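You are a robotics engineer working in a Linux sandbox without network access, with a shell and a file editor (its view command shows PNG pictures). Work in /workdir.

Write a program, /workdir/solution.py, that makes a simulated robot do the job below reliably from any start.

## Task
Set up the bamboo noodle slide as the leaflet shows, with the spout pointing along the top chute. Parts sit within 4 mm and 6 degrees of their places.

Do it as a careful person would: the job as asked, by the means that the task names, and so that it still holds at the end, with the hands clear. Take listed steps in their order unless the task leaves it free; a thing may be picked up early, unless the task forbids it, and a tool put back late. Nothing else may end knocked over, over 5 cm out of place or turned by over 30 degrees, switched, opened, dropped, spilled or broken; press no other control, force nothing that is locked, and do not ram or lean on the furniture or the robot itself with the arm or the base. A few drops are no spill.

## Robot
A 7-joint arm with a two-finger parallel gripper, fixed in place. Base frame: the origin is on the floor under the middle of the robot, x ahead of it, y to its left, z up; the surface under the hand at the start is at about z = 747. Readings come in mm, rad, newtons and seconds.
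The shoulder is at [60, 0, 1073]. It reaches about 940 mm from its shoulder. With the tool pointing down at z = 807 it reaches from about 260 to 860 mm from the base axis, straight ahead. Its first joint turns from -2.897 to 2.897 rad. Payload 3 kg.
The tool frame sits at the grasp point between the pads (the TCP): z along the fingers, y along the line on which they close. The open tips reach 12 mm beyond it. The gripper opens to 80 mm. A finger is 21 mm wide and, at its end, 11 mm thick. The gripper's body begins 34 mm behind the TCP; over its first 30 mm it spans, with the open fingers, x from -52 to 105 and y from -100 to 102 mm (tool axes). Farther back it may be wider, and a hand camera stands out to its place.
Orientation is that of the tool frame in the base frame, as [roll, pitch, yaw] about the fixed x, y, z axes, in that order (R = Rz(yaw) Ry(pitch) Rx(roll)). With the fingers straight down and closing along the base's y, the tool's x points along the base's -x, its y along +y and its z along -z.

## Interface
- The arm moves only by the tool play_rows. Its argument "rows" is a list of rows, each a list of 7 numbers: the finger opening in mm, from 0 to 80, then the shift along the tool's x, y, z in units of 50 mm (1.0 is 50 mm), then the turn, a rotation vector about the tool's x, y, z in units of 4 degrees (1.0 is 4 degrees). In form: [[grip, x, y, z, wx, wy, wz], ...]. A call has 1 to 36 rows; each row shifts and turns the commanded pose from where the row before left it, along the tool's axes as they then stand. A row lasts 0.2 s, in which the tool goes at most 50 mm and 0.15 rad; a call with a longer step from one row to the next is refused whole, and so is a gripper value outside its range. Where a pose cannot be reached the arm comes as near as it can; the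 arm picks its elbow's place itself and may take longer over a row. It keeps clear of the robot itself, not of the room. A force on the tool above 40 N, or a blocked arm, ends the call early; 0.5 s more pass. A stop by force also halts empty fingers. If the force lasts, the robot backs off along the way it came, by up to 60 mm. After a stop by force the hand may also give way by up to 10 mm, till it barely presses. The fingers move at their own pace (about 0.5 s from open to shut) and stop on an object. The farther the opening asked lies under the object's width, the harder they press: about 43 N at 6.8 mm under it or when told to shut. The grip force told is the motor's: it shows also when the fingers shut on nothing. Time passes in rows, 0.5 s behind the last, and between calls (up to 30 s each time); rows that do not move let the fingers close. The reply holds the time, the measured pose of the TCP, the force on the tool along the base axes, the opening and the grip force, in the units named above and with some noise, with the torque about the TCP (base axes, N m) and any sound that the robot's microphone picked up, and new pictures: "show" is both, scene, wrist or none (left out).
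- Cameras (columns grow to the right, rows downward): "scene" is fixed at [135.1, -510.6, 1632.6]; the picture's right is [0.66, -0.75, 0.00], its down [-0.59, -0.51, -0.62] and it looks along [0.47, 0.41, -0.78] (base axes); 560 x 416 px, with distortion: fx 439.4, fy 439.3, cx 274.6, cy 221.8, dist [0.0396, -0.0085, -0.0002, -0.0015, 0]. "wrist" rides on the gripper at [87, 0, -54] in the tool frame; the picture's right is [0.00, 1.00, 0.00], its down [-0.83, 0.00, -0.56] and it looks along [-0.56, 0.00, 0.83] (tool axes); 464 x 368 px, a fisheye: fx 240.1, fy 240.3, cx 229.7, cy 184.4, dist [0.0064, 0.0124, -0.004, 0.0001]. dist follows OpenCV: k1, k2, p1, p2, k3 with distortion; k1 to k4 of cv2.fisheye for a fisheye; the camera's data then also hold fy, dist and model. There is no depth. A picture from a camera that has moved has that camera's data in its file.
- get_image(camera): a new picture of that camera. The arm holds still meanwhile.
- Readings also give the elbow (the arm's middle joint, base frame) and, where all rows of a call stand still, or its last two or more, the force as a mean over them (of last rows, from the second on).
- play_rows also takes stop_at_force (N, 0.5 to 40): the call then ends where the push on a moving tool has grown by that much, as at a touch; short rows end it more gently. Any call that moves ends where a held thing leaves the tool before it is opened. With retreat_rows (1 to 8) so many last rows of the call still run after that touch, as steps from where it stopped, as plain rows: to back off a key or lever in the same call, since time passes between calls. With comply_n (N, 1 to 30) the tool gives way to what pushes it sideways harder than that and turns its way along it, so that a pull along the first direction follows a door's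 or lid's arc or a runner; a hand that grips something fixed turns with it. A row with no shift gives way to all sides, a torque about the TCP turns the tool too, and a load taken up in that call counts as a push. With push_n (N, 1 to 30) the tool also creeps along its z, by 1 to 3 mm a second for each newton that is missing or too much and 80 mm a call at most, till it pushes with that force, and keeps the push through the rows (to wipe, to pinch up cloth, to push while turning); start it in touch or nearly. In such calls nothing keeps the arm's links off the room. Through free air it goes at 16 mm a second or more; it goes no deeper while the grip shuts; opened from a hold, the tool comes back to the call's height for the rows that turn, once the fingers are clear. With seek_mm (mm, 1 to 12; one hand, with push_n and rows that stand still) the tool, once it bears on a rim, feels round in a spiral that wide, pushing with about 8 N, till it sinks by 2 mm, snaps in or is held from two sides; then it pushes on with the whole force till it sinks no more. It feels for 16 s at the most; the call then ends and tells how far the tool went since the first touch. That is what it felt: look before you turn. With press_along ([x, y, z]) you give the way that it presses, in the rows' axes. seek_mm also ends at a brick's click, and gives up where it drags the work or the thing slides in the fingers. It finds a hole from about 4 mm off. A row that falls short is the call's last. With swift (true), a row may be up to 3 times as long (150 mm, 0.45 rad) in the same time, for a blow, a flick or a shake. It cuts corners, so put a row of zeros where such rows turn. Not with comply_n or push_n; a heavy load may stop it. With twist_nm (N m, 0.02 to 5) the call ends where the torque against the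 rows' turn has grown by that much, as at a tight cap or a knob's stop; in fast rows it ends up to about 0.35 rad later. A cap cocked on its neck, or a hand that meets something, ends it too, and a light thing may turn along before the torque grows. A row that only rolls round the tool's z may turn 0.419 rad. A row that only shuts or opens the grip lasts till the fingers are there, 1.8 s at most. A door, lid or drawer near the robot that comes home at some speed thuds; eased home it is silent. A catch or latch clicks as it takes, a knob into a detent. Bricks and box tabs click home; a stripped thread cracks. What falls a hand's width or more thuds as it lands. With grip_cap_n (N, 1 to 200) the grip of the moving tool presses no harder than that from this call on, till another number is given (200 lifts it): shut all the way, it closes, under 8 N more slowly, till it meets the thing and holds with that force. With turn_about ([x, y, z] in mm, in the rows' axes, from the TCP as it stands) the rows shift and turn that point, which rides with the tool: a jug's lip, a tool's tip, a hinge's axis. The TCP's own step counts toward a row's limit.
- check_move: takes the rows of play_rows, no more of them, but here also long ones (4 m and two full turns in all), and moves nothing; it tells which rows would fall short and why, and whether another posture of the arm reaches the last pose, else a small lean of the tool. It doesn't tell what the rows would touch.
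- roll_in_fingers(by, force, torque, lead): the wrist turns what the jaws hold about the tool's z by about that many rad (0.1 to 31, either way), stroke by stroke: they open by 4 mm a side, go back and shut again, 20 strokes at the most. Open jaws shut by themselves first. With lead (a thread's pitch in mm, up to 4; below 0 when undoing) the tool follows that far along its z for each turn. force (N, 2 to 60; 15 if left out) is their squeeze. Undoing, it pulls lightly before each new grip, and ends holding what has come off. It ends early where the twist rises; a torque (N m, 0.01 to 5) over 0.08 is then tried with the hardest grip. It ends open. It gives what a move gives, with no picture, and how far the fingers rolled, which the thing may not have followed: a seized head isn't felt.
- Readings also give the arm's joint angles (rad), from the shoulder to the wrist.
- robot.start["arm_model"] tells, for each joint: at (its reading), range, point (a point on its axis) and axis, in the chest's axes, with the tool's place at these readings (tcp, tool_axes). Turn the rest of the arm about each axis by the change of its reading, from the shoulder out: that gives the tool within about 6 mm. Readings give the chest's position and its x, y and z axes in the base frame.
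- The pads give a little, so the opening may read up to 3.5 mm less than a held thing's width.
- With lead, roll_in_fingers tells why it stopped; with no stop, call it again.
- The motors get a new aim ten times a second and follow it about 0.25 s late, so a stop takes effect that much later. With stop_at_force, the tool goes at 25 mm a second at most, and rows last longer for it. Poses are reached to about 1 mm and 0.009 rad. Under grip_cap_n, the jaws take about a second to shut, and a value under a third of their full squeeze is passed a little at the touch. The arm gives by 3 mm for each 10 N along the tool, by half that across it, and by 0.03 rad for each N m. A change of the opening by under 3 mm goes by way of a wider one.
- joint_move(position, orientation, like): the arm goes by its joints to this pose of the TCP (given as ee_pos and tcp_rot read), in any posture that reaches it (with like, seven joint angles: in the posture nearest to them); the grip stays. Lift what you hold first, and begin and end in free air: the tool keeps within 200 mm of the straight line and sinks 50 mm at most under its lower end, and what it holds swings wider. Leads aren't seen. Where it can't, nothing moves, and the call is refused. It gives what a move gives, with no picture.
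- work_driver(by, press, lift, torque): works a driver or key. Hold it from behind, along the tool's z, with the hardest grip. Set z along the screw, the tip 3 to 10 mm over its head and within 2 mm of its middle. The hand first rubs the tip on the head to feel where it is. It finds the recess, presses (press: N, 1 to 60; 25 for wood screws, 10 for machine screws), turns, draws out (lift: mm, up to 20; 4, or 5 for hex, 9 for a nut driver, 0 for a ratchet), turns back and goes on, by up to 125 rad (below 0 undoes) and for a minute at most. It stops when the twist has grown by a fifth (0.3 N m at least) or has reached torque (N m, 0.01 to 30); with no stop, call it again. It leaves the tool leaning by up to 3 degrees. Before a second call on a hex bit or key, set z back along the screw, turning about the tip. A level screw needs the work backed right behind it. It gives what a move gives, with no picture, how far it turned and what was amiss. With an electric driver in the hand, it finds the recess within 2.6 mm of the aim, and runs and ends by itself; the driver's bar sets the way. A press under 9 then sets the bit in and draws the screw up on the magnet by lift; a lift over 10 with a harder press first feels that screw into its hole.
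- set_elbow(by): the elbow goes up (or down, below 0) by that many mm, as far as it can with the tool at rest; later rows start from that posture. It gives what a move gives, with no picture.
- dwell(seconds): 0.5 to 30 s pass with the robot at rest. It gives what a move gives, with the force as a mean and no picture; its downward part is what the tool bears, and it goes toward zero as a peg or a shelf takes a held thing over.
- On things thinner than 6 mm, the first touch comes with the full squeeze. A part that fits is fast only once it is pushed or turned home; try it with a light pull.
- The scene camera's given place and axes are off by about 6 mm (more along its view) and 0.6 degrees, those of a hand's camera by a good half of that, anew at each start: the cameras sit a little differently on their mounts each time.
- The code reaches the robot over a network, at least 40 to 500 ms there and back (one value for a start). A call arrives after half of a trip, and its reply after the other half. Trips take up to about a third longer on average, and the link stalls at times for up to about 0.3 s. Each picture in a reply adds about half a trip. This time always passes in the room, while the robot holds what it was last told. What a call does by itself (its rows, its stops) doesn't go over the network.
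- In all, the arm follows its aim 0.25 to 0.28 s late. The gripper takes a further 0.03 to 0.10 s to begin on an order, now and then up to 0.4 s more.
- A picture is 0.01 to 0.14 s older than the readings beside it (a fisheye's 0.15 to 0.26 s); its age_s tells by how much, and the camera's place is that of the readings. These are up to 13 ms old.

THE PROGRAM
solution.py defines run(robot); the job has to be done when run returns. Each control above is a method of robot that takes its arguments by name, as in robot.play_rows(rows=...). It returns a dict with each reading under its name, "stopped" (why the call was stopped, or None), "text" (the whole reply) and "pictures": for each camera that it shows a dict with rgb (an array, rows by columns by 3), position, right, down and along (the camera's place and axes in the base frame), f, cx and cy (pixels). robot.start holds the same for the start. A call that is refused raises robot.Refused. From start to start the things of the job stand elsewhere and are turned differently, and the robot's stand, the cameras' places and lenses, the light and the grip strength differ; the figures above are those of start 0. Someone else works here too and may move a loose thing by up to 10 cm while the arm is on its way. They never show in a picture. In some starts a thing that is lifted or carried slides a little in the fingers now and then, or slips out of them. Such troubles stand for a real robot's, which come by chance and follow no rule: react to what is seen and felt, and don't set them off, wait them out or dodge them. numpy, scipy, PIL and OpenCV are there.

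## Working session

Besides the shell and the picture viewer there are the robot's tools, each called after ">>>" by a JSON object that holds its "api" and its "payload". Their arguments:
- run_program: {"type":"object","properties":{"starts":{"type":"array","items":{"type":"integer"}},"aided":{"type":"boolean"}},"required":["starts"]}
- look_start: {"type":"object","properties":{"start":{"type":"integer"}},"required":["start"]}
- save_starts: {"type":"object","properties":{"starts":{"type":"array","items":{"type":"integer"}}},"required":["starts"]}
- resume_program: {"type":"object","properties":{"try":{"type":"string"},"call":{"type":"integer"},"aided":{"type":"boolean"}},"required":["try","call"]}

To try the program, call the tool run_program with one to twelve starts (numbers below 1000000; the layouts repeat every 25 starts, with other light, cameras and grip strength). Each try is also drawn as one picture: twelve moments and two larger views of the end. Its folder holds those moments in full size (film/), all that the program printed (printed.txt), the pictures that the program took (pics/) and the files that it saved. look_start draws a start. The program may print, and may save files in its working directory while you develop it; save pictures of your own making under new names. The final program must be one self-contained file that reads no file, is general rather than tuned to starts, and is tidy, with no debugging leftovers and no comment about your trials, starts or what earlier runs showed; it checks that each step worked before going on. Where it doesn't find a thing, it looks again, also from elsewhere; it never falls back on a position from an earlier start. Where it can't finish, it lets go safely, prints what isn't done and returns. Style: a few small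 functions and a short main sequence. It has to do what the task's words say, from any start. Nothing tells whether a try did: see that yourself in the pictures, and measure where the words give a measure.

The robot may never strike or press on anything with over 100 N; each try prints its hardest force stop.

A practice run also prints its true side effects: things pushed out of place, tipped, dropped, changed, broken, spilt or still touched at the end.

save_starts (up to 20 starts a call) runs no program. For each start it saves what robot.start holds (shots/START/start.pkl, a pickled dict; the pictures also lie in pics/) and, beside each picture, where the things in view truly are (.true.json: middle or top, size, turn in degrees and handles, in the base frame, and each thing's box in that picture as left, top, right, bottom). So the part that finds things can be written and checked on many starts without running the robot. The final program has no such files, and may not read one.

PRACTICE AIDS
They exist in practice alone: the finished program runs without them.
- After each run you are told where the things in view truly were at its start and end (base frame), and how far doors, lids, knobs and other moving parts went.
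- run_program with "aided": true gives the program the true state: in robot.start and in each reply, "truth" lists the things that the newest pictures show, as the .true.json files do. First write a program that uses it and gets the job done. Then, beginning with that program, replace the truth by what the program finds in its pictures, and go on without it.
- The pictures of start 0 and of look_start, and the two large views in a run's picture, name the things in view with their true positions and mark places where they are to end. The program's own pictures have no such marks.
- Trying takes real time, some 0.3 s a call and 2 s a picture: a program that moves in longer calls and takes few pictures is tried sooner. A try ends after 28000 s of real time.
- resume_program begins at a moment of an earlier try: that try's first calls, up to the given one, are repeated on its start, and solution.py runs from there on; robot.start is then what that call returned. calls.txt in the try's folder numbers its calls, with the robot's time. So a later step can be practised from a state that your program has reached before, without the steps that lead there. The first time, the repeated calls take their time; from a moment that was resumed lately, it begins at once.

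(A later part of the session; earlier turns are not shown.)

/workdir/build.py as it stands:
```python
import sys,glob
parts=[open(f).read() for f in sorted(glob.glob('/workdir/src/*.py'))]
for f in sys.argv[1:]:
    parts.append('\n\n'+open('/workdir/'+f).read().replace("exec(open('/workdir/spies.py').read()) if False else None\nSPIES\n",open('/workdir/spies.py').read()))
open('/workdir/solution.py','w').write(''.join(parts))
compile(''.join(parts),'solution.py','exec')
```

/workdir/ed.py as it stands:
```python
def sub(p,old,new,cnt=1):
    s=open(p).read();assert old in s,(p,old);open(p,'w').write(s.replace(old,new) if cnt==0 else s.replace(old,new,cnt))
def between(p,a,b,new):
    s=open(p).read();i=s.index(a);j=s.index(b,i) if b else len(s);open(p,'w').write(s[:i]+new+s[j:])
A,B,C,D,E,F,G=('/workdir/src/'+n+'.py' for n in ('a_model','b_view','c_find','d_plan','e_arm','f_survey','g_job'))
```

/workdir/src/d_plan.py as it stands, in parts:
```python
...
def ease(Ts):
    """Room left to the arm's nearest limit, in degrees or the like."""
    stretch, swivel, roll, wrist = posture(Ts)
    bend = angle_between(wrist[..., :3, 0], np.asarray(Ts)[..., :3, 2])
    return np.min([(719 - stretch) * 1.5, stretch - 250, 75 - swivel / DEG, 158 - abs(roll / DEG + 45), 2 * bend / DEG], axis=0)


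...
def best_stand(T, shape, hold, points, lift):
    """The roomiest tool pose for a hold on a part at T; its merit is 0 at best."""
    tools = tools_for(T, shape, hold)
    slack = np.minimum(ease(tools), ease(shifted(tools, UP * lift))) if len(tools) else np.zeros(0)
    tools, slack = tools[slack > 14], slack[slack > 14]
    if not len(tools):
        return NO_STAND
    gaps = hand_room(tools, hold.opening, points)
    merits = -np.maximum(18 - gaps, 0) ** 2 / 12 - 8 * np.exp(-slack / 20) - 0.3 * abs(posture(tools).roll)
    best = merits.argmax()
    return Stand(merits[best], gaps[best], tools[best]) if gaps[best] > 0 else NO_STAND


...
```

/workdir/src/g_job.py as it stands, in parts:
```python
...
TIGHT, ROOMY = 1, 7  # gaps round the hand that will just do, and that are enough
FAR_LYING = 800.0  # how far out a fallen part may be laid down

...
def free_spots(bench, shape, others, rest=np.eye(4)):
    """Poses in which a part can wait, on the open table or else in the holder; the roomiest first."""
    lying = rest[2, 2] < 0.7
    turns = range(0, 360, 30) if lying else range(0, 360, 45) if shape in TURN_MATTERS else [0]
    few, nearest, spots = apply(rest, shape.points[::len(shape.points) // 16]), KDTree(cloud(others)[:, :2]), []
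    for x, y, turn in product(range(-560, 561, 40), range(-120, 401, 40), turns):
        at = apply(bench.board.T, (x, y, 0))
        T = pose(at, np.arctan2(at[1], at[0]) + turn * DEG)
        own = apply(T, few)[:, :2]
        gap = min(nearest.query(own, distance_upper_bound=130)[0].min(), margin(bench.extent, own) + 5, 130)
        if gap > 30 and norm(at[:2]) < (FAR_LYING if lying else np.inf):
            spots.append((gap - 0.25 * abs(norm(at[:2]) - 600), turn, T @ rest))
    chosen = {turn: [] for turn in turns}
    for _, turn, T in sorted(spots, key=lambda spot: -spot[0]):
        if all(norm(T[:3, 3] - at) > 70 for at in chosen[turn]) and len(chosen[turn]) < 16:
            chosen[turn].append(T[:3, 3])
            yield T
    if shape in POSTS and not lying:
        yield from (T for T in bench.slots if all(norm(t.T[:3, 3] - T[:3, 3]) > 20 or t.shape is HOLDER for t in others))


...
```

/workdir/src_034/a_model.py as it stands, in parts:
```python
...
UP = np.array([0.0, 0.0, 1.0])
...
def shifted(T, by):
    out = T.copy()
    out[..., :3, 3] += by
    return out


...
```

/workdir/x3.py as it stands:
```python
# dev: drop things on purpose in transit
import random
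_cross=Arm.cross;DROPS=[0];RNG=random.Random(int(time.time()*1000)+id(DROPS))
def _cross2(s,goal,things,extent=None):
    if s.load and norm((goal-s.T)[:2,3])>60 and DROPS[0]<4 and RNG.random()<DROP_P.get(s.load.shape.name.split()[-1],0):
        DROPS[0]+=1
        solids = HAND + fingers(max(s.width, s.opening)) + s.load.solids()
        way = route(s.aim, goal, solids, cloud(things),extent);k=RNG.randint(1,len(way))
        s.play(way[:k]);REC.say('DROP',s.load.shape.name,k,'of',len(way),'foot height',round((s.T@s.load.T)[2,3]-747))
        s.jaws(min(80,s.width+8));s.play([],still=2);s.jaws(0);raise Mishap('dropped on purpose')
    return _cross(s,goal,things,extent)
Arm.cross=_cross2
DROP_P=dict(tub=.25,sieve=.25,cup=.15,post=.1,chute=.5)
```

```bash
cd /workdir && cp -r src src_034b && python - <<'E'
from ed import *
sub(D,"""    slack = np.minimum(ease(tools), ease(shifted(tools, UP * lift))) if len(tools) else np.zeros(0)
""","""    slack = np.min([ease(shifted(tools, UP * up)) for up in (0, 40, lift)], axis=0) if len(tools) else np.zeros(0)
""")
sub(G,"FAR_LYING = 800.0  # how far out a fallen part may be laid down","FARTHEST = 800.0  # how far out a part may be left to wait")
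sub(G,"norm(at[:2]) < (FAR_LYING if lying else np.inf):","norm(at[:2]) < FARTHEST:")
E
python build.py && cat dev.py | head -30
export OMP_NUM_THREADS=1
(python t18.py 0 2 4 6 8 10 12 14 16 18 20 22 24 > o1.txt 2>&1 &) ; python t18.py 1 3 5 7 9 11 13 15 17 19 21 23 > o2.txt 2>&1; sleep 20; cat o1.txt o2.txt | sort -n
```

```text
import pickle,glob,sys,time,os
for f in sorted(glob.glob('/workdir/src/*.py')):
    exec(compile(open(f).read(),f,'exec'))
np.set_printoptions(precision=2,suppress=True,linewidth=170)
NAMES={'socket board':BOARD,'shortest bamboo post':SHORTEST,'short bamboo post':SHORT,'tall bamboo post':TALL,'tallest bamboo post':TALLEST,'long bamboo chute':LONG_CHUTE,'short bamboo chute':SHORT_CHUTE,'bamboo dipping cup':CUP,'bamboo spout cup':SPOUT_CUP,'small cedar tub':TUB,'woven noodle sieve':SIEVE}
def true_things(tr):
    return [Thing(NAMES[t['name']],pose((*t['centre'][:2],t['foot_top_z'][0]),t['yaw']*DEG)) for t in tr if t['name'] in NAMES]
def overlay(view,things,others=(),sc=3,crop=True,reach=2,size=None):
    im=cv2.resize(view.lens['rgb'][:,:,::-1],None,fx=sc,fy=sc,interpolation=cv2.INTER_CUBIC);U=[]
    for t in things:
        rows=visible_rows(t,view,[s for o in others if o is not t for s in o.solids()])
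        if not len(rows): continue
        off,cl,fo=find_edges(view,rows,reach);uv=(view.project(rows[:,:3])+.5)*sc-.5;U.append(uv)
        for u,o,c in zip(uv,off,cl):
            cv2.circle(im,tuple(np.round(u*4).astype(int)),4,(0,0,255) if c<.25 else (255,0,0) if abs(o)<1.2 else (255,0,255),-1,cv2.LINE_AA,2)
    if crop and U:
        U=np.vstack(U);lo=np.maximum(U.min(0)-25,0).astype(int);hi=(U.max(0)+25).astype(int);im=im[lo[1]:hi[1],lo[0]:hi[0]]
    im=im[::-1,::-1] if view.fisheye else im
    if size:
        k=min(size[0]/im.shape[1],size[1]/im.shape[0]);im=cv2.resize(im,None,fx=k,fy=k,interpolation=cv2.INTER_AREA)
        o=np.zeros((size[1],size[0],3),'u1');o[:im.shape[0],:im.shape[1]]=im[:size[1],:size[0]];im=o
    return np.ascontiguousarray(im)
def sheet(ims,nc,name='v/a.png'):
    ims=list(ims)
    while len(ims)%nc: ims.append(ims[0]*0)
    cv2.imwrite('/workdir/'+name,np.vstack([np.hstack(ims[i:i+nc]) for i in range(0,len(ims),nc)]))
LEAF={0:(347,235,-2),1:(307,307,14),2:(324,287,-10),3:(247,293,1),4:(308,272,3),5:(269,294,-1),6:(341,303,5),7:(317,234,5),9:(284,245,-5),14:(320,266,1),17:(383,250,1),24:(334,268,2)}
def fixed_truth(tr):
    TT=true_things(tr)
    for t in TT:
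0 14 s shortest:8/-0 | park tallest:30/-0
1 25 s park tallest:30/-0 | park tall:30/-0 | short chute:7/-0
2 22 s park tall:27/-0 | park tallest:30/-0 | long chute:10/24
3 17 s park tallest:30/-0 | park short chute:11/-11/r-25
4 17 s park tallest:30/-0 | short chute:9/24
5 14 s park tallest:30/-0
6 22 s park tallest:30/-0
7 31 s park tallest:30/-0 | shortest:7/-33
8 17 s park tallest:30/-0 | shortest:10/-12
9 30 s shortest:13/-33 | park tallest:30/12 | park tall:30/12 | park short:23/12 | park short chute:14/12
10 26 s park tall:25/12 | park tallest:30/-0 | park tall:21/-0 | shortest:11/-33 | long chute:11/-12
11 21 s shortest:14/-33 | shortest:11/12 | park tallest:30/-0
12 14 s park tallest:30/-0 | shortest:11/33
13 35 s park tall:27/-0 | park shortest:6/-12 | park tallest:30/-0 | shortest:18/-33
14 28 s park tallest:30/-0 | park tall:23/-0
15 13 s park tall:19/-24 | shortest:19/-33 | park tallest:30/12
16 15 s shortest:8/-12 | park tallest:30/-0
17 17 s shortest:8/-40 | park tall:24/12 | park short:13/24
18 14 s park tall:25/12 | park tallest:30/-0
19 14 s park tall:25/12 | shortest:9/-40 | park tallest:30/-0
20 11 s park tallest:30/12 | park long chute:30/-0/r-14
21 18 s park tallest:30/-0 | shortest:8/-12 | park shortest:8/-12
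22 12 s park spout cup:30/-0 | park tallest:30/-0
23 13 s park tallest:30/-0 | park long chute:19/-0/r-14
24 14 s park tallest:30/12 | park tall:30/-0 | park short chute:20/-0
```

```bash
cd /workdir && cat src/b_view.py src/c_find.py
```

```text
# ---------------------------------------------------------------- pictures

@dataclass(eq=False)
class Thing:
    shape: Shape
    T: np.ndarray
    moves: int = 0
    failed_holds: tuple = ()

    def solids(self):
        return placed(self.shape.solids, self.T)

    def points(self):
        return apply(self.T, self.shape.points)

    def middle(self):
        return apply(self.T, self.shape.middle)


def lies(part):
    return part.T[2, 2] < 0.7


class Camera:
    """What is learnt about one camera: the error of its mount and the board's colour in it."""

    def __init__(self):
        self.mount, self.tint = np.eye(4), np.array([-0.11, -0.25], np.float32)


def tool_pose(reading):
    roll, pitch, yaw = reading["tcp_rot"]
    return pose(reading["ee_pos"], yaw, pitch, roll)


class View:
    """One picture, with the hand as it stood then."""

    def __init__(self, reading, name, camera):
        self.lens, self.camera, self.tool = reading["pictures"][name], camera, tool_pose(reading)
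        self.given = pose(self.lens["position"])
        self.given[:3, :3] = Rotation.from_matrix(
            np.transpose([self.lens[k] for k in ("right", "down", "along")])).as_matrix()
        self.rgb = cv2.GaussianBlur(self.lens["rgb"].astype(np.float32), (0, 0), 0.6)
        self.fisheye = self.lens["model"] == "fisheye"
        self.hand = placed(fingers(reading["gripper_width"]) + ([PALM_SEEN] if self.fisheye else HAND), self.tool)

    @property
    def T(self):
        return self.given @ self.camera.mount

    def project(self, points):
        T, lens, k = self.T, self.lens, self.lens["dist"]
        x, y, z = np.moveaxis((points - T[:3, 3]) @ T[:3, :3], -1, 0)
        if self.fisheye:
            r = np.hypot(x, y) + 1e-9
            a = np.arctan2(r, z)
            scale = a * np.polyval([k[3], k[2], k[1], k[0], 1], a * a) / r
            u, v = x * scale, y * scale
        else:
            x, y = (np.clip(c / np.maximum(z, 1), -1.2, 1.2) for c in (x, y))
            r = x * x + y * y
            scale = np.polyval([k[4], k[1], k[0], 1], r) + 2 * (k[2] * y + k[3] * x)
            u, v = x * scale + k[3] * r, y * scale + k[2] * r
        return np.stack([u * lens["f"] + lens["cx"], v * lens["fy"] + lens["cy"]], -1)

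    def inside(self, uv):
        half = np.array(self.rgb.shape[1::-1]) / 2
        framed = (np.abs(uv - half) < half - 4).all(axis=-1)
        return framed & (norm(uv - half, axis=-1) < 245) if self.fisheye else framed

    def sees(self, points, solids=()):
        seen = self.inside(self.project(points))
        seen[seen] = ~hidden([*self.hand, *solids], self.T[:3, 3], points[seen])
        return seen

    def sample(self, uv):
        """Colours at a two-dimensional array of picture points."""
        return cv2.remap(self.rgb, uv.astype(np.float32), None, cv2.INTER_LINEAR, borderMode=cv2.BORDER_REPLICATE)

    def likeness(self, rgb, colour):
        """How well colours suit the given kind, from 0 to 1. A burnt-out channel may be brighter than it reads."""
        c = COLOURS[colour]
        off = chroma(rgb) - self.camera.tint - c[..., :2]
        off = (off - np.clip(off, 0, 0.22 * (rgb[..., :2] > 245))) / c[..., 2:4]
        return np.exp(-0.5 * (off ** 2).sum(axis=-1) ** 2 / 2)


def chroma(rgb):
    return np.diff(np.log(rgb + 4), axis=-1)


def rows_of(thing, eye):
    """A thing's outline as it faces the eye. A standing chute shades its lower parts, so only its rim counts."""
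    rows = turned_rows(thing.T, thing.shape.rows)
    sights = eye - rows[:, :3]
    rows = rows[dot(unit(sights), rows[:, 6:9]) > np.clip(norm(sights, axis=1) / 1200, 0.07, 0.2)]
    rows = np.vstack([rows] + [flanks(s, eye, thing.shape.step) for s in thing.solids() if s.outer < NO_LIMIT])
    return rows[rows[:, 9] == CREAM] if thing.shape in CHUTES and not lies(thing) else rows


def visible_rows(thing, view, solids):
    rows = rows_of(thing, view.T[:3, 3])
    return rows[view.sees(rows[:, :3], thing.solids() + solids)]


def find_edges(view, rows, reach):
    """Looks across the outline for each row's edge, up to reach (mm) away.

    Gives how far off it lies (px), how clear it is, and how that offset follows the point (px / mm).
    """
    p, inward, colour = rows[:, :3], rows[:, 3:6], rows[:, 9].astype(int)[:, None]
    uv = view.project(p)
    slopes = np.stack([view.project(p + 0.1 * e) - uv for e in np.eye(3)], -1) / 0.1
    across = unit(np.einsum("nij,nj->ni", slopes, np.cross(inward, rows[:, 6:9]))[:, ::-1] * [1, -1])
    follow = np.einsum("ni,nij->nj", across, slopes)
    outward = -np.sign((follow * inward).sum(axis=1))[:, None]
    across, follow = across * outward, follow * outward
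    spread = np.clip(reach * norm(follow, axis=1), 1.5, 30)[:, None]
    steps = np.arange(-np.ceil(spread.max()) - 2.5, np.ceil(spread.max()) + 2.6, 0.5)
    line = view.sample(uv[:, None] + across[:, None] * steps[:, None])
    change = norm(line[:, 4:-2] - line[:, 2:-4], axis=2)
    before, peak, after = change[:, :-2], change[:, 1:-1], change[:, 2:]
    own, other, steps = line[:, 1:-7], line[:, 7:-1], steps[4:-4]
    light, dark = own.mean(axis=2) + 10, other.mean(axis=2) + 10
    shade = np.maximum(COLOURS[colour, 4] * (1 - dark / light), COLOURS[colour, 5] * (1 - light / dark))
    differs = np.maximum(1 - view.likeness(other, colour), np.minimum(8 * shade, 1))
    clear = np.tanh(12 * peak / (light + dark + 60)) * view.likeness(own, colour) * differs
    clear *= (peak >= before) & (peak > after) & (np.abs(steps) <= spread)
    pick = np.arange(len(p)), (clear * np.exp(-(steps / spread) ** 2)).argmax(axis=1)
    fine = 0.25 * (after - before)[pick] / np.maximum((2 * peak - before - after)[pick], 1e-6)
    return steps[pick[1]] + np.clip(fine, -0.25, 0.25), clear[pick], follow


def edge_terms(thing, view, solids, reach):
    """The outline's points, their offsets, weights and slopes, and how well each is borne out."""
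    rows = visible_rows(thing, view, solids)
    if not len(rows):
        return rows, np.zeros(0), np.zeros(0), np.zeros((0, 3)), np.zeros(0)
    offset, clear, follow = find_edges(view, rows, reach)
    slack = np.maximum(0.4 * reach * norm(follow, axis=1), 0.6)
    weight = clear / (1 + (offset / slack) ** 2)
    near = np.abs(offset) < np.maximum(1.2, 0.9 * norm(follow, axis=1))
    return rows, offset, weight, follow, near * np.minimum(2 * clear, 1)


def slopes_about(T, rows, follow):
    """How the offsets follow a twist of the frame T."""
    R = T[:3, :3]
    return np.c_[follow @ R, np.cross(rows[:, :3] - T[:3, 3], follow) @ R]


def solids_near(things, spot, radius):
    return [s for t in things if norm(t.middle() - spot) < radius + t.shape.size for s in t.solids()]


def support(thing, rows, borne):
    """The share of an outline that the pictures bear out; each colour counts, and each end of a chute."""
    own = turned_rows(inv(thing.T), rows)
    across = np.abs(np.cross(own[:, 3:6], own[:, 6:9])[:, 0]) < 0.5
    kinds = np.where(across & (thing.shape in CHUTES) & (rows[:, 9] != CEDAR), np.sign(own[:, 0]) - 2, rows[:, 9])
    shares = [borne[kinds == kind].mean() + 0.02 for kind in np.unique(kinds)]
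    weights = [np.sqrt((kinds == kind).sum()) * (3 if kind < 0 else 1) for kind in np.unique(kinds)]
    return float(np.exp(np.average(np.log(shares), weights=weights))) if len(rows) >= 12 else 0.0


ON_TABLE = np.array([30, 30, 0.01, 1e-4, 1e-4, 0.5])
UPRIGHT = np.array([3, 3, 1, 1e-4, 1e-4, 0.5])
STANDING = np.array([5, 5, 1, 0.004, 0.004, 0.02])
IN_HAND = np.array([2, 1.5, 2, 0.008, 0.02, 0.008])
LEANING = np.array([3, 3, 2, 0.03, 0.03, 0.1])
ROUGH = np.array([30, 30, 8, 0.015, 0.015, 0.5])
ANYHOW = np.array([30, 30, 5, 0.1, 0.1, 0.5])
Fit = namedtuple("Fit", "thing support count merit")
NO_FIT = Fit(None, 0.0, 0, 0.0)


def fit(thing, views, others=(), play=ON_TABLE, reaches=(8, 5, 3, 2, 1), pivot=None):
    """Moves a thing onto its edges. Play is how far it may be off along and about the pivot's axes."""
    pivot = pose(thing.middle()) if pivot is None else pivot
    solids, grip, state = solids_near(others, thing.middle(), 200), inv(pivot) @ thing.T, np.zeros(6)
    for reach in (*reaches, reaches[-1]):
        frame = pivot @ twist(state)
        guess = Thing(thing.shape, frame @ grip)
        rows, offset, weight, follow, borne = map(
            np.concatenate, zip(*[edge_terms(guess, v, solids, reach) for v in views]))
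        J = slopes_about(frame, rows, follow)
        step = np.linalg.solve(J.T * weight @ J + np.diag(play ** -2.0), J.T * weight @ offset - state / play ** 2)
        state = untwist(twist(state) @ twist(step))
    share = support(guess, rows, borne)
    return Fit(Thing(thing.shape, pivot @ twist(state) @ grip), share, len(rows), share * borne.sum())


def best_of(fits):
    return max(fits, key=lambda f: f.merit, default=NO_FIT)


def calibrate(board, views, others=(), reaches=(10, 7, 4, 2, 1.5, 1, 1), board_play=ON_TABLE):
    """Finds the board's place and the error of one camera's mount together."""
    camera, solids = views[0].camera, [s for t in others for s in t.solids()]
    play = np.r_[board_play, 3, 3, 3, 0.01, 0.01, 0.01]
    for reach in reaches:
        H = np.diag(play ** -2.0)
        g = -np.r_[np.zeros(6), untwist(camera.mount)] / play ** 2
        for view in views:
            rows, offset, weight, follow, _ = edge_terms(board, view, solids, reach)
            J = np.c_[slopes_about(board.T, rows, follow), -slopes_about(view.T, rows, follow)]
            H, g = H + J.T * weight @ J, g + J.T * weight @ offset
        step = np.linalg.solve(H, g)
        board.T, camera.mount = board.T @ twist(step[:6]), camera.mount @ twist(step[6:])


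def learn_tint(board, views):
    spots = apply(board.T, [(x, y, BOARD_THICK) for x in range(-120, 121, 20) for y in (42, 103)])
    colours = np.vstack([v.sample(v.project(spots)[None])[0][v.sees(spots)] for v in views])
    colours = colours[colours[:, 0] < 235]
    if len(colours) > 10:
        views[0].camera.tint = np.median(chroma(colours), axis=0)


# ---------------------------------------------------------------- finding things

CELL, CELLS_ROUND = 2.5, 130


class Chart:
    """The pictures laid over a patch of the table, as colour borders at any height above it."""

    def __init__(self, views, T, half_x, half_y):
        self.views, self.T, self.layers, self.looks, self.found = views, T, {}, {}, {}
        xs, ys = np.arange(-half_x, half_x, CELL), np.arange(-half_y, half_y, CELL)
        self.cells = np.dstack([*np.meshgrid(xs, ys), np.zeros((len(ys), len(xs)))])
        self.masks = [self.free_pixels(view) for view in views]

    @staticmethod
    def free_pixels(view):
        mask = view.inside(np.dstack(np.meshgrid(*map(np.arange, view.rgb.shape[1::-1])))).astype(np.uint8)
        for s in view.hand:
            for u, v in view.project(skin(s, 3)).astype(int).tolist():
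                cv2.circle(mask, (u, v), 7 if view.fisheye else 3, 0, -1)
        return mask

    def look(self, index, colour):
        if (index, colour) not in self.looks:
            view = self.views[index]
            like, light = view.likeness(view.rgb, colour), view.rgb.mean(axis=2) + 10
            if COLOURS[colour, 4] > COLOURS[colour, 5]:
                like = like * np.clip(light / cv2.GaussianBlur(light, (0, 0), 9) - 0.4, 0, 1.2)
            self.looks[index, colour] = like.astype(np.float32)
        return self.looks[index, colour]

    def borders(self, height, colour):
        """The way in which a colour sets in at each cell, as an x and a y part."""
        if (height, colour) not in self.layers:
            total, count = 0, 0.5
            coarse = apply(self.T, self.cells + UP * height)[::2, ::2]
            for i, view in enumerate(self.views):
                uv = cv2.pyrUp(view.project(coarse).astype(np.float32), dstsize=self.cells.shape[1::-1])
                seen = cv2.remap(self.masks[i], uv, None, cv2.INTER_NEAREST)
                dy, dx = np.gradient(cv2.remap(self.look(i, colour), uv, None, cv2.INTER_LINEAR))
                total, count = total + seen * np.array([dx, dy]) / (np.hypot(dx, dy) + 0.15), count + seen
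            self.layers[height, colour] = (total / count).astype(np.float32)
        return self.layers[height, colour]

    def scores(self, rows):
        """For each cell, how well an outline that stands there suits the borders."""
        (h, w), pad = self.cells.shape[:2], CELLS_ROUND
        total = np.zeros((h + 2 * pad, w + 2 * pad), np.float32)
        for x, y, z, dx, dy, *_, colour in rows.tolist():
            window = total[pad - round(y / CELL):, pad - round(x / CELL):][:h, :w]
            for part, way in zip(self.borders(5 * round(z / 5), int(colour)), (dx, dy)):
                cv2.scaleAdd(part, way, window, window)
        return total[pad:-pad, pad:-pad] / max(len(rows), 1)

    def guesses(self, shape, rest, yaw_step, number):
        """The likeliest poses of a shape that lies as the rest pose says."""
        key = shape, rest.tobytes()
        if key not in self.found:
            self.found[key] = self.peaks(shape, rest, yaw_step)
        return self.found[key][:number]

    def peaks(self, shape, rest, yaw_step):
        eye, thing = np.array([1.0, 0, 3000]), Thing(shape, rest)
        rows = rows_of(thing, eye)
        rows = rows[(rows[:, 8] > 0.3) & (rows[:, 2] < 230) & ~hidden(thing.solids(), eye, rows[:, :3])]
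        rows = rows[np.linspace(0, len(rows) - 1, min(len(rows), 120)).astype(int)]
        best, best_yaw = np.full(self.cells.shape[:2], -1, np.float32), np.zeros(self.cells.shape[:2])
        for yaw in np.arange(0, 360, yaw_step) * DEG:
            score = self.scores(turned_rows(pose(yaw=yaw), rows))
            best_yaw[score > best] = yaw
            best = np.maximum(best, score)
        peaks = np.argwhere((best == cv2.dilate(best, np.ones((9, 9)))) & (best > 0.4 * best.max()))
        peaks = sorted(map(tuple, peaks), key=lambda cell: -best[cell])[:40]
        return [Thing(shape, self.T @ pose(self.cells[cell], best_yaw[cell]) @ rest) for cell in peaks]


def find_board(view, around, half):
    """The board on the table. Its height and tilt are left free in the fit, as the camera may be off."""
    chart = Chart([view], pose((*around, TABLE_Z)), *half)
    fits = [fit(guess, [view], (), ROUGH, (12, 8, 5, 3, 2)) for guess in chart.guesses(BOARD, np.eye(4), 3, 5)]
    best = max(fits, key=lambda f: f.support, default=NO_FIT)
    return best._replace(thing=Thing(BOARD, on_table(best.thing.T))) if best.thing else best


def best_views(thing, views, others, number=3):
    """The pictures that show most of a thing, and from nearest."""
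    solids = solids_near(others, thing.middle(), 200)
    points = thing.points()[::max(1, len(thing.shape.points) // 40)]
    return sorted(views, key=lambda v: -v.sees(points, solids).mean() / norm(v.T[:3, 3] - thing.middle()))[:number]


def lookalikes(thing):
    """Poses, in its own frame, in which a thing can be mistaken for itself."""
    shape, flips = thing.shape, [np.eye(4)]
    if shape in CHUTES:
        pivots = [np.eye(4), pose(UP * CHUTE_RIM, pitch=CHUTE_SLOPE)][:1 + (thing.T[2, 2] < 0.99)]
        flips += [T @ pose(yaw=np.pi) @ inv(T) for T in pivots]
        return [pose((x, 0, 0)) @ T for x in (-14, -7, 0, 7, 14) for T in flips]
    if shape in (TUB, SIEVE):
        return [pose((x, y, 0)) for x, y in product((-5, 0, 5), repeat=2)]
    if lies(thing):
        flips.append(pose(UP * shape.height, roll=np.pi))
    if shape is SPOUT_CUP:
        return [T @ pose(yaw=yaw) for T in flips for yaw in np.arange(0, 360, 12) * DEG]
    return [pose(UP * z) @ T for T in flips for z in ((-12, -6, 0, 6, 12) if lies(thing) else [0])]


def settle(thing, views, others, play):
    """The best fit near a rough pose."""
    trials = [fit(Thing(thing.shape, thing.T @ T), views, others, play, (4, 2)) for T in lookalikes(thing)]
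    return fit(best_of(trials).thing, views, others, play, (3, 2, 1))


def overlaps(thing, others):
    """Whether a thing would share its space with one of the others."""
    points, near = thing.points()[::2], [t for t in others if norm(t.middle() - thing.middle()) < 400]
    return any((distance(t.solids(), points) < (-3 if t.shape is BOARD else 0)).mean() > 0.05 for t in near)


def plausible(seen, others):
    """Whether enough of a fitted thing is in sight, and it rests on something without piercing it."""
    points, near = seen.thing.points(), [t for t in others if norm(t.middle() - seen.thing.middle()) < 400]
    gaps = {t: distance(t.solids(), points).min() for t in near}
    over = points[:, 2].min() - TABLE_Z
    rests_on_something = min([over, *gaps.values()]) < 6
    pierces = over < -6 or any(gap < -13 * seen.support and t.shape not in (BOARD, HOLDER) for t, gap in gaps.items())
    return (seen.count > np.clip(1.2 * seen.thing.shape.size, 60, 170) and rests_on_something
            and not pierces and not overlaps(seen.thing, others))


def search(chart, shape, others, rests, play=ON_TABLE):
    """The likeliest thing of a shape that lies as one of the rest poses says and isn't one of the others."""
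    guesses = []
    for rest in rests:
        yaw_step = 360 if rest[2, 2] ** 2 > 0.999 and shape not in (LEAFLET, *CHUTES) else min(500 / shape.size, 12)
        guesses += islice((g for g in chart.guesses(shape, rest, yaw_step, 40) if not overlaps(g, others)), 4)
    fits = [fit(g, best_views(g, chart.views, others), others, play, (8, 5, 3, 2)) for g in guesses]
    fits = islice((f for f in sorted(fits, key=lambda f: -f.merit) if plausible(f, others)), 2 + len(rests) // 8)
    return best_of(settle(f.thing, best_views(f.thing, chart.views, others), others, play) for f in fits)


def jostle(thing, views, others):
    """The best of many fits from poses round about, since one may be stuck on the wrong edges."""
    views, best = best_views(thing, views, others, 4), NO_FIT
    pushes = np.random.default_rng(0).normal(size=(60, 6)) * [8, 8, 8, 0.2, 0.2, 0.2]
    for push in [np.zeros(6), *pushes]:
        about = pose(thing.middle())
        seen = fit(Thing(thing.shape, about @ twist(push) @ inv(about) @ thing.T), views, others, ANYHOW)
        if seen.merit > best.merit and plausible(seen, others):
            best, thing = seen, seen.thing
    return best
```

```bash
cd /workdir && export OMP_NUM_THREADS=1
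(python mc1.py - 8 83 53 > o1.txt 2>&1 &) ; timeout 500 python mc1.py - 20 50 > o2.txt 2>&1; sleep 30; cat o1.txt o2.txt; cat wrap.py
```

```text
ok 8 long chute [-483, -15] z22 44s park short chute[360, 0]:28 | lay [-480, 0]:30 | lay [-440, 0]:18 | stand [-440, 0]:7
ok 83 long chute [-493, -37] z22 40s park short chute[360, 0]:28 | lay [-480, 0]:30 NOROUTE | lay [-440, 0]:18 | stand [-440, 0]:7
ok 53 short chute [-531, 54] z24 94s park spout cup[400, 160]:30 | lay [480, 0]:30 | lay [480, 0]:17 | put :30
FAIL 20 long chute [-412, 162] z22 195s park short chute[-400, -40]:30 | park long chute[-360, -120]:15 | park spout cup[-320, 80]:30 | lay [440, 80]:12 | park long chute[320, 80]:14
ok 50 long chute [317, -67] z22 34s park spout cup[440, 40]:30 | park short chute[360, 120]:14 | lay [-480, 0]:18 | stand [-480, 40]:7
# ---- dev wrapper
import pickle,time,traceback,functools
np.set_printoptions(precision=1,suppress=True,linewidth=200)
NAMES={'socket board':BOARD,'shortest bamboo post':SHORTEST,'short bamboo post':SHORT,'tall bamboo post':TALL,'tallest bamboo post':TALLEST,'long bamboo chute':LONG_CHUTE,'short bamboo chute':SHORT_CHUTE,'bamboo dipping cup':CUP,'bamboo spout cup':SPOUT_CUP,'small cedar tub':TUB,'woven noodle sieve':SIEVE}
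class Rec:
    def __init__(s,robot):
        s.r=robot;s.start=robot.start;s.log=[('start',{},s.slim(robot.start))];s.Refused=robot.Refused;s.out=open('trace.txt','w');s.npic=0;s.last=robot.start;s.t0=time.process_time()
    def slim(s,r):
        r=dict(r);r['pictures']={k:{a:b for a,b in p.items() if a!='rgb'} for k,p in r.get('pictures',{}).items()};return r
    def say(s,*a): print(*a,file=s.out,flush=True)
    def __getattr__(s,name):
        def f(**kw):
            r=getattr(s.r,name)(**kw);s.log.append((name,kw,s.slim(r)))
            if r.get('pictures'): s.npic+=1
            if 'ee_pos' in r:
                s.last=r
                o={k:v for k,v in kw.items() if k not in('rows','show','press_along')}
                s.say(f"  #{len(s.log)-1} n{len(kw.get('rows',[]))}",o or '',np.array(r['ee_pos']),'F',np.array(r['wrist_force']),'w',r['gripper_width'],f"pic{s.npic}" if r.get('pictures') else '',r['stopped'] or '',[l for l in r['text'].split('\n') if l.split(':')[0] not in ('t','ee_pos','tcp_rot','wrist_force','moment','gripper_width','finger_force','joint angles','elbow',"joints allow a turn about the tool's z of",'chest position','chest axes','mean force','stopped') and not l.startswith(('stopped','picture'))] or '')
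            return r
        return f
REC=None
def truth_err(part):
    c=[t for t in REC.last.get('truth',[]) if NAMES.get(t['name']) is part.shape]
    if not c: return ''
    m=apply(part.T,(part.shape.points.min(0)+part.shape.points.max(0))/2)
    t=min(c,key=lambda t:norm(m-t['centre']))
    return f"est-true {m-t['centre']} tilt {np.degrees(np.arccos(min(1,part.T[2,2]))):.1f}/{t['tilt']}"+(f" yaw {np.degrees(wrap(heading(part.T)-t['yaw']*DEG)):.1f}" if part.shape in (*CHUTES,SPOUT_CUP,BOARD) else '')
def spy(name,before=None,after=None):
    f=globals()[name]
    @functools.wraps(f)
    def g(*a,**k):
        if before: before(*a,**k)
        r=f(*a,**k)
        if after: after(r,*a,**k)
        return r
    globals()[name]=g
LASTFIT=[]
spy('fit',after=lambda r,*a,**k:(LASTFIT.append(r),LASTFIT.__delitem__(slice(0,-4))))
exec(open('/workdir/spies.py').read()) if False else None
SPIES
_run=run
def run(robot):
    global REC
    REC=Rec(robot);LINES=set()
    try:
        import sys;M=sys.monitoring;me=run.__code__.co_filename
        def hit(code,line):
            if code.co_filename==me: LINES.add(line)
            return M.DISABLE
        M.use_tool_id(4,'cov');M.register_callback(4,M.events.LINE,hit);M.set_events(4,M.events.LINE)
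    except Exception as e: REC.say('no coverage',e)
    try: _run(REC)
    except Exception:
        REC.say(traceback.format_exc());print(traceback.format_exc().strip().split(chr(10))[-1])
    finally:
        print('cpu',round(time.process_time()-REC.t0));pickle.dump(REC.log,open('log.pkl','wb'));pickle.dump(LINES,open('lines.pkl','wb'))
```

```bash
cd /workdir && python build.py wrap.py x3.py && cp -r src src_035 && cat spies.py tr.py
```

```text
def rel(bench,T): return apply(inv(bench.board.T),T[:3,3]).round().astype(int)
spy('carry',before=lambda arm,bench,move:REC.say(f"CARRY #{len(REC.log)-1} {move.part.shape.name} {rel(bench,move.part.T)}{' lying' if lies(move.part) else ''} to {rel(bench,move.target)} gap {move.gap:.0f} pick {np.degrees(polar(move.pick)[3:5]).round()} place {np.degrees(polar(move.place)[3:5]).round()} cost {move.hold.cost:.1f}"))
spy('sight',after=lambda r,part,*a:REC.say(f"    sight {LASTFIT[-1].support:.2f}/{LASTFIT[-1].count}",truth_err(part)))
OLD=[0]
spy('measure',before=lambda arm,*a:OLD.__setitem__(0,arm.load.T.copy()),after=lambda r,arm,bench,part,view:REC.say(f"    measure {LASTFIT[-1].support:.2f}/{LASTFIT[-1].count} d",untwist(arm.load.T@inv(OLD[0]))*[1,1,1,57,57,57],truth_err(part)))
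_fb=Bench.follow_board
def _fb2(s,views):
    T=s.board.T.copy();r=_fb(s,views);REC.say(f"    board {LASTFIT[-1].support:.2f}/{LASTFIT[-1].count}",untwist(inv(T)@r)*[1,1,1,57,57,57],truth_err(s.board));return r
Bench.follow_board=_fb2
spy('insert',after=lambda r,arm,seated,*a:REC.say("    insert",r,arm.T[:3,3]-seated[:3,3]))
spy('survey',after=lambda b,arm:(REC.say('SURVEY mount',untwist(arm.camera.mount)*[1,1,1,57,57,57],arm.camera.tint,truth_err(b.board)),[REC.say('   ',t.shape.name,apply(inv(b.board.T),t.T[:3,3]),round(wrap(heading(t.T)-heading(b.board.T))/DEG)) for t in b.things()]))
def _tr(bench,part): return [(rel(bench,pose(t['centre'])).tolist(),t['tilt']) for t in REC.last.get('truth',[]) if NAMES.get(t['name']) is part.shape]
spy('find_near',before=lambda arm,bench,part,spot:dump_state(arm,bench),after=lambda r,arm,bench,part,spot:REC.say(f'FIND #{len(REC.log)-1}',part.shape.name,'lost '+str(_tr(bench,part)) if part in bench.lost else 'found',rel(bench,part.T),truth_err(part)))
_mi=Mishap.__init__
Mishap.__init__=lambda s,*a:(REC.say('MISHAP',*a,f'(last fit {LASTFIT[-1].support:.2f}/{LASTFIT[-1].count})'),_mi(s,*a))[1]

def dump_state(arm,bench,*a):
    pickle.dump(dict(mount=arm.camera.mount,tint=arm.camera.tint,extent=bench.extent,fix=[(t.shape.name,t.T) for t in bench.fixtures],parts=[(t.shape.name,t.T) for t in bench.parts]),open(f'state{len(REC.log)-1}.pkl','wb'))
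spy('next_move',before=lambda bench,*a:dump_state(ARM[0],bench))
ARM=[0];_ai=Arm.__init__
Arm.__init__=lambda s,r:(ARM.__setitem__(0,s),_ai(s,r))[1]
def resume_from(path):
    def survey(arm):
        d=pickle.load(open(path,'rb'));S={s.name:s for s in (*KIT,BOARD,HOLDER,LEAFLET)};arm.camera.mount,arm.camera.tint=d['mount'],d['tint']
        fx=[Thing(S[n],T) for n,T in d['fix']];b=Bench(fx[0]);b.fixtures=fx;b.parts=[Thing(S[n],T) for n,T in d['parts']];b.extent=d['extent'];b.slots=[fx[-1].T@T for T in HOLDER_SLOTS];arm.opening=arm.width;return b
    globals()['survey']=survey
import sys,glob,re
for d in sorted(glob.glob(f'/workdir/runs/{sys.argv[1]}'+('' if 'start' in sys.argv[1] else '*'))):
    print('==',d)
    for l in open(d+'/trace.txt'):
        l=l.rstrip()
        if l.startswith('  #'):
            if ('stopped' in l and 'as much as was asked' not in l) or "['" in l: print(re.sub(r'; the commanded pose[^\[]*','',l)[:230])
        elif re.match(r'    (sight|measure|board \d)',l):
            if len(sys.argv)>2: print(l[:170])
        elif not re.match(r'    (board|leaflet|holder|\w+ post|tub|sieve|\w+ cup|\w+ chute) \[|\s+(File|~|\^)',l): print(l[:170])
```

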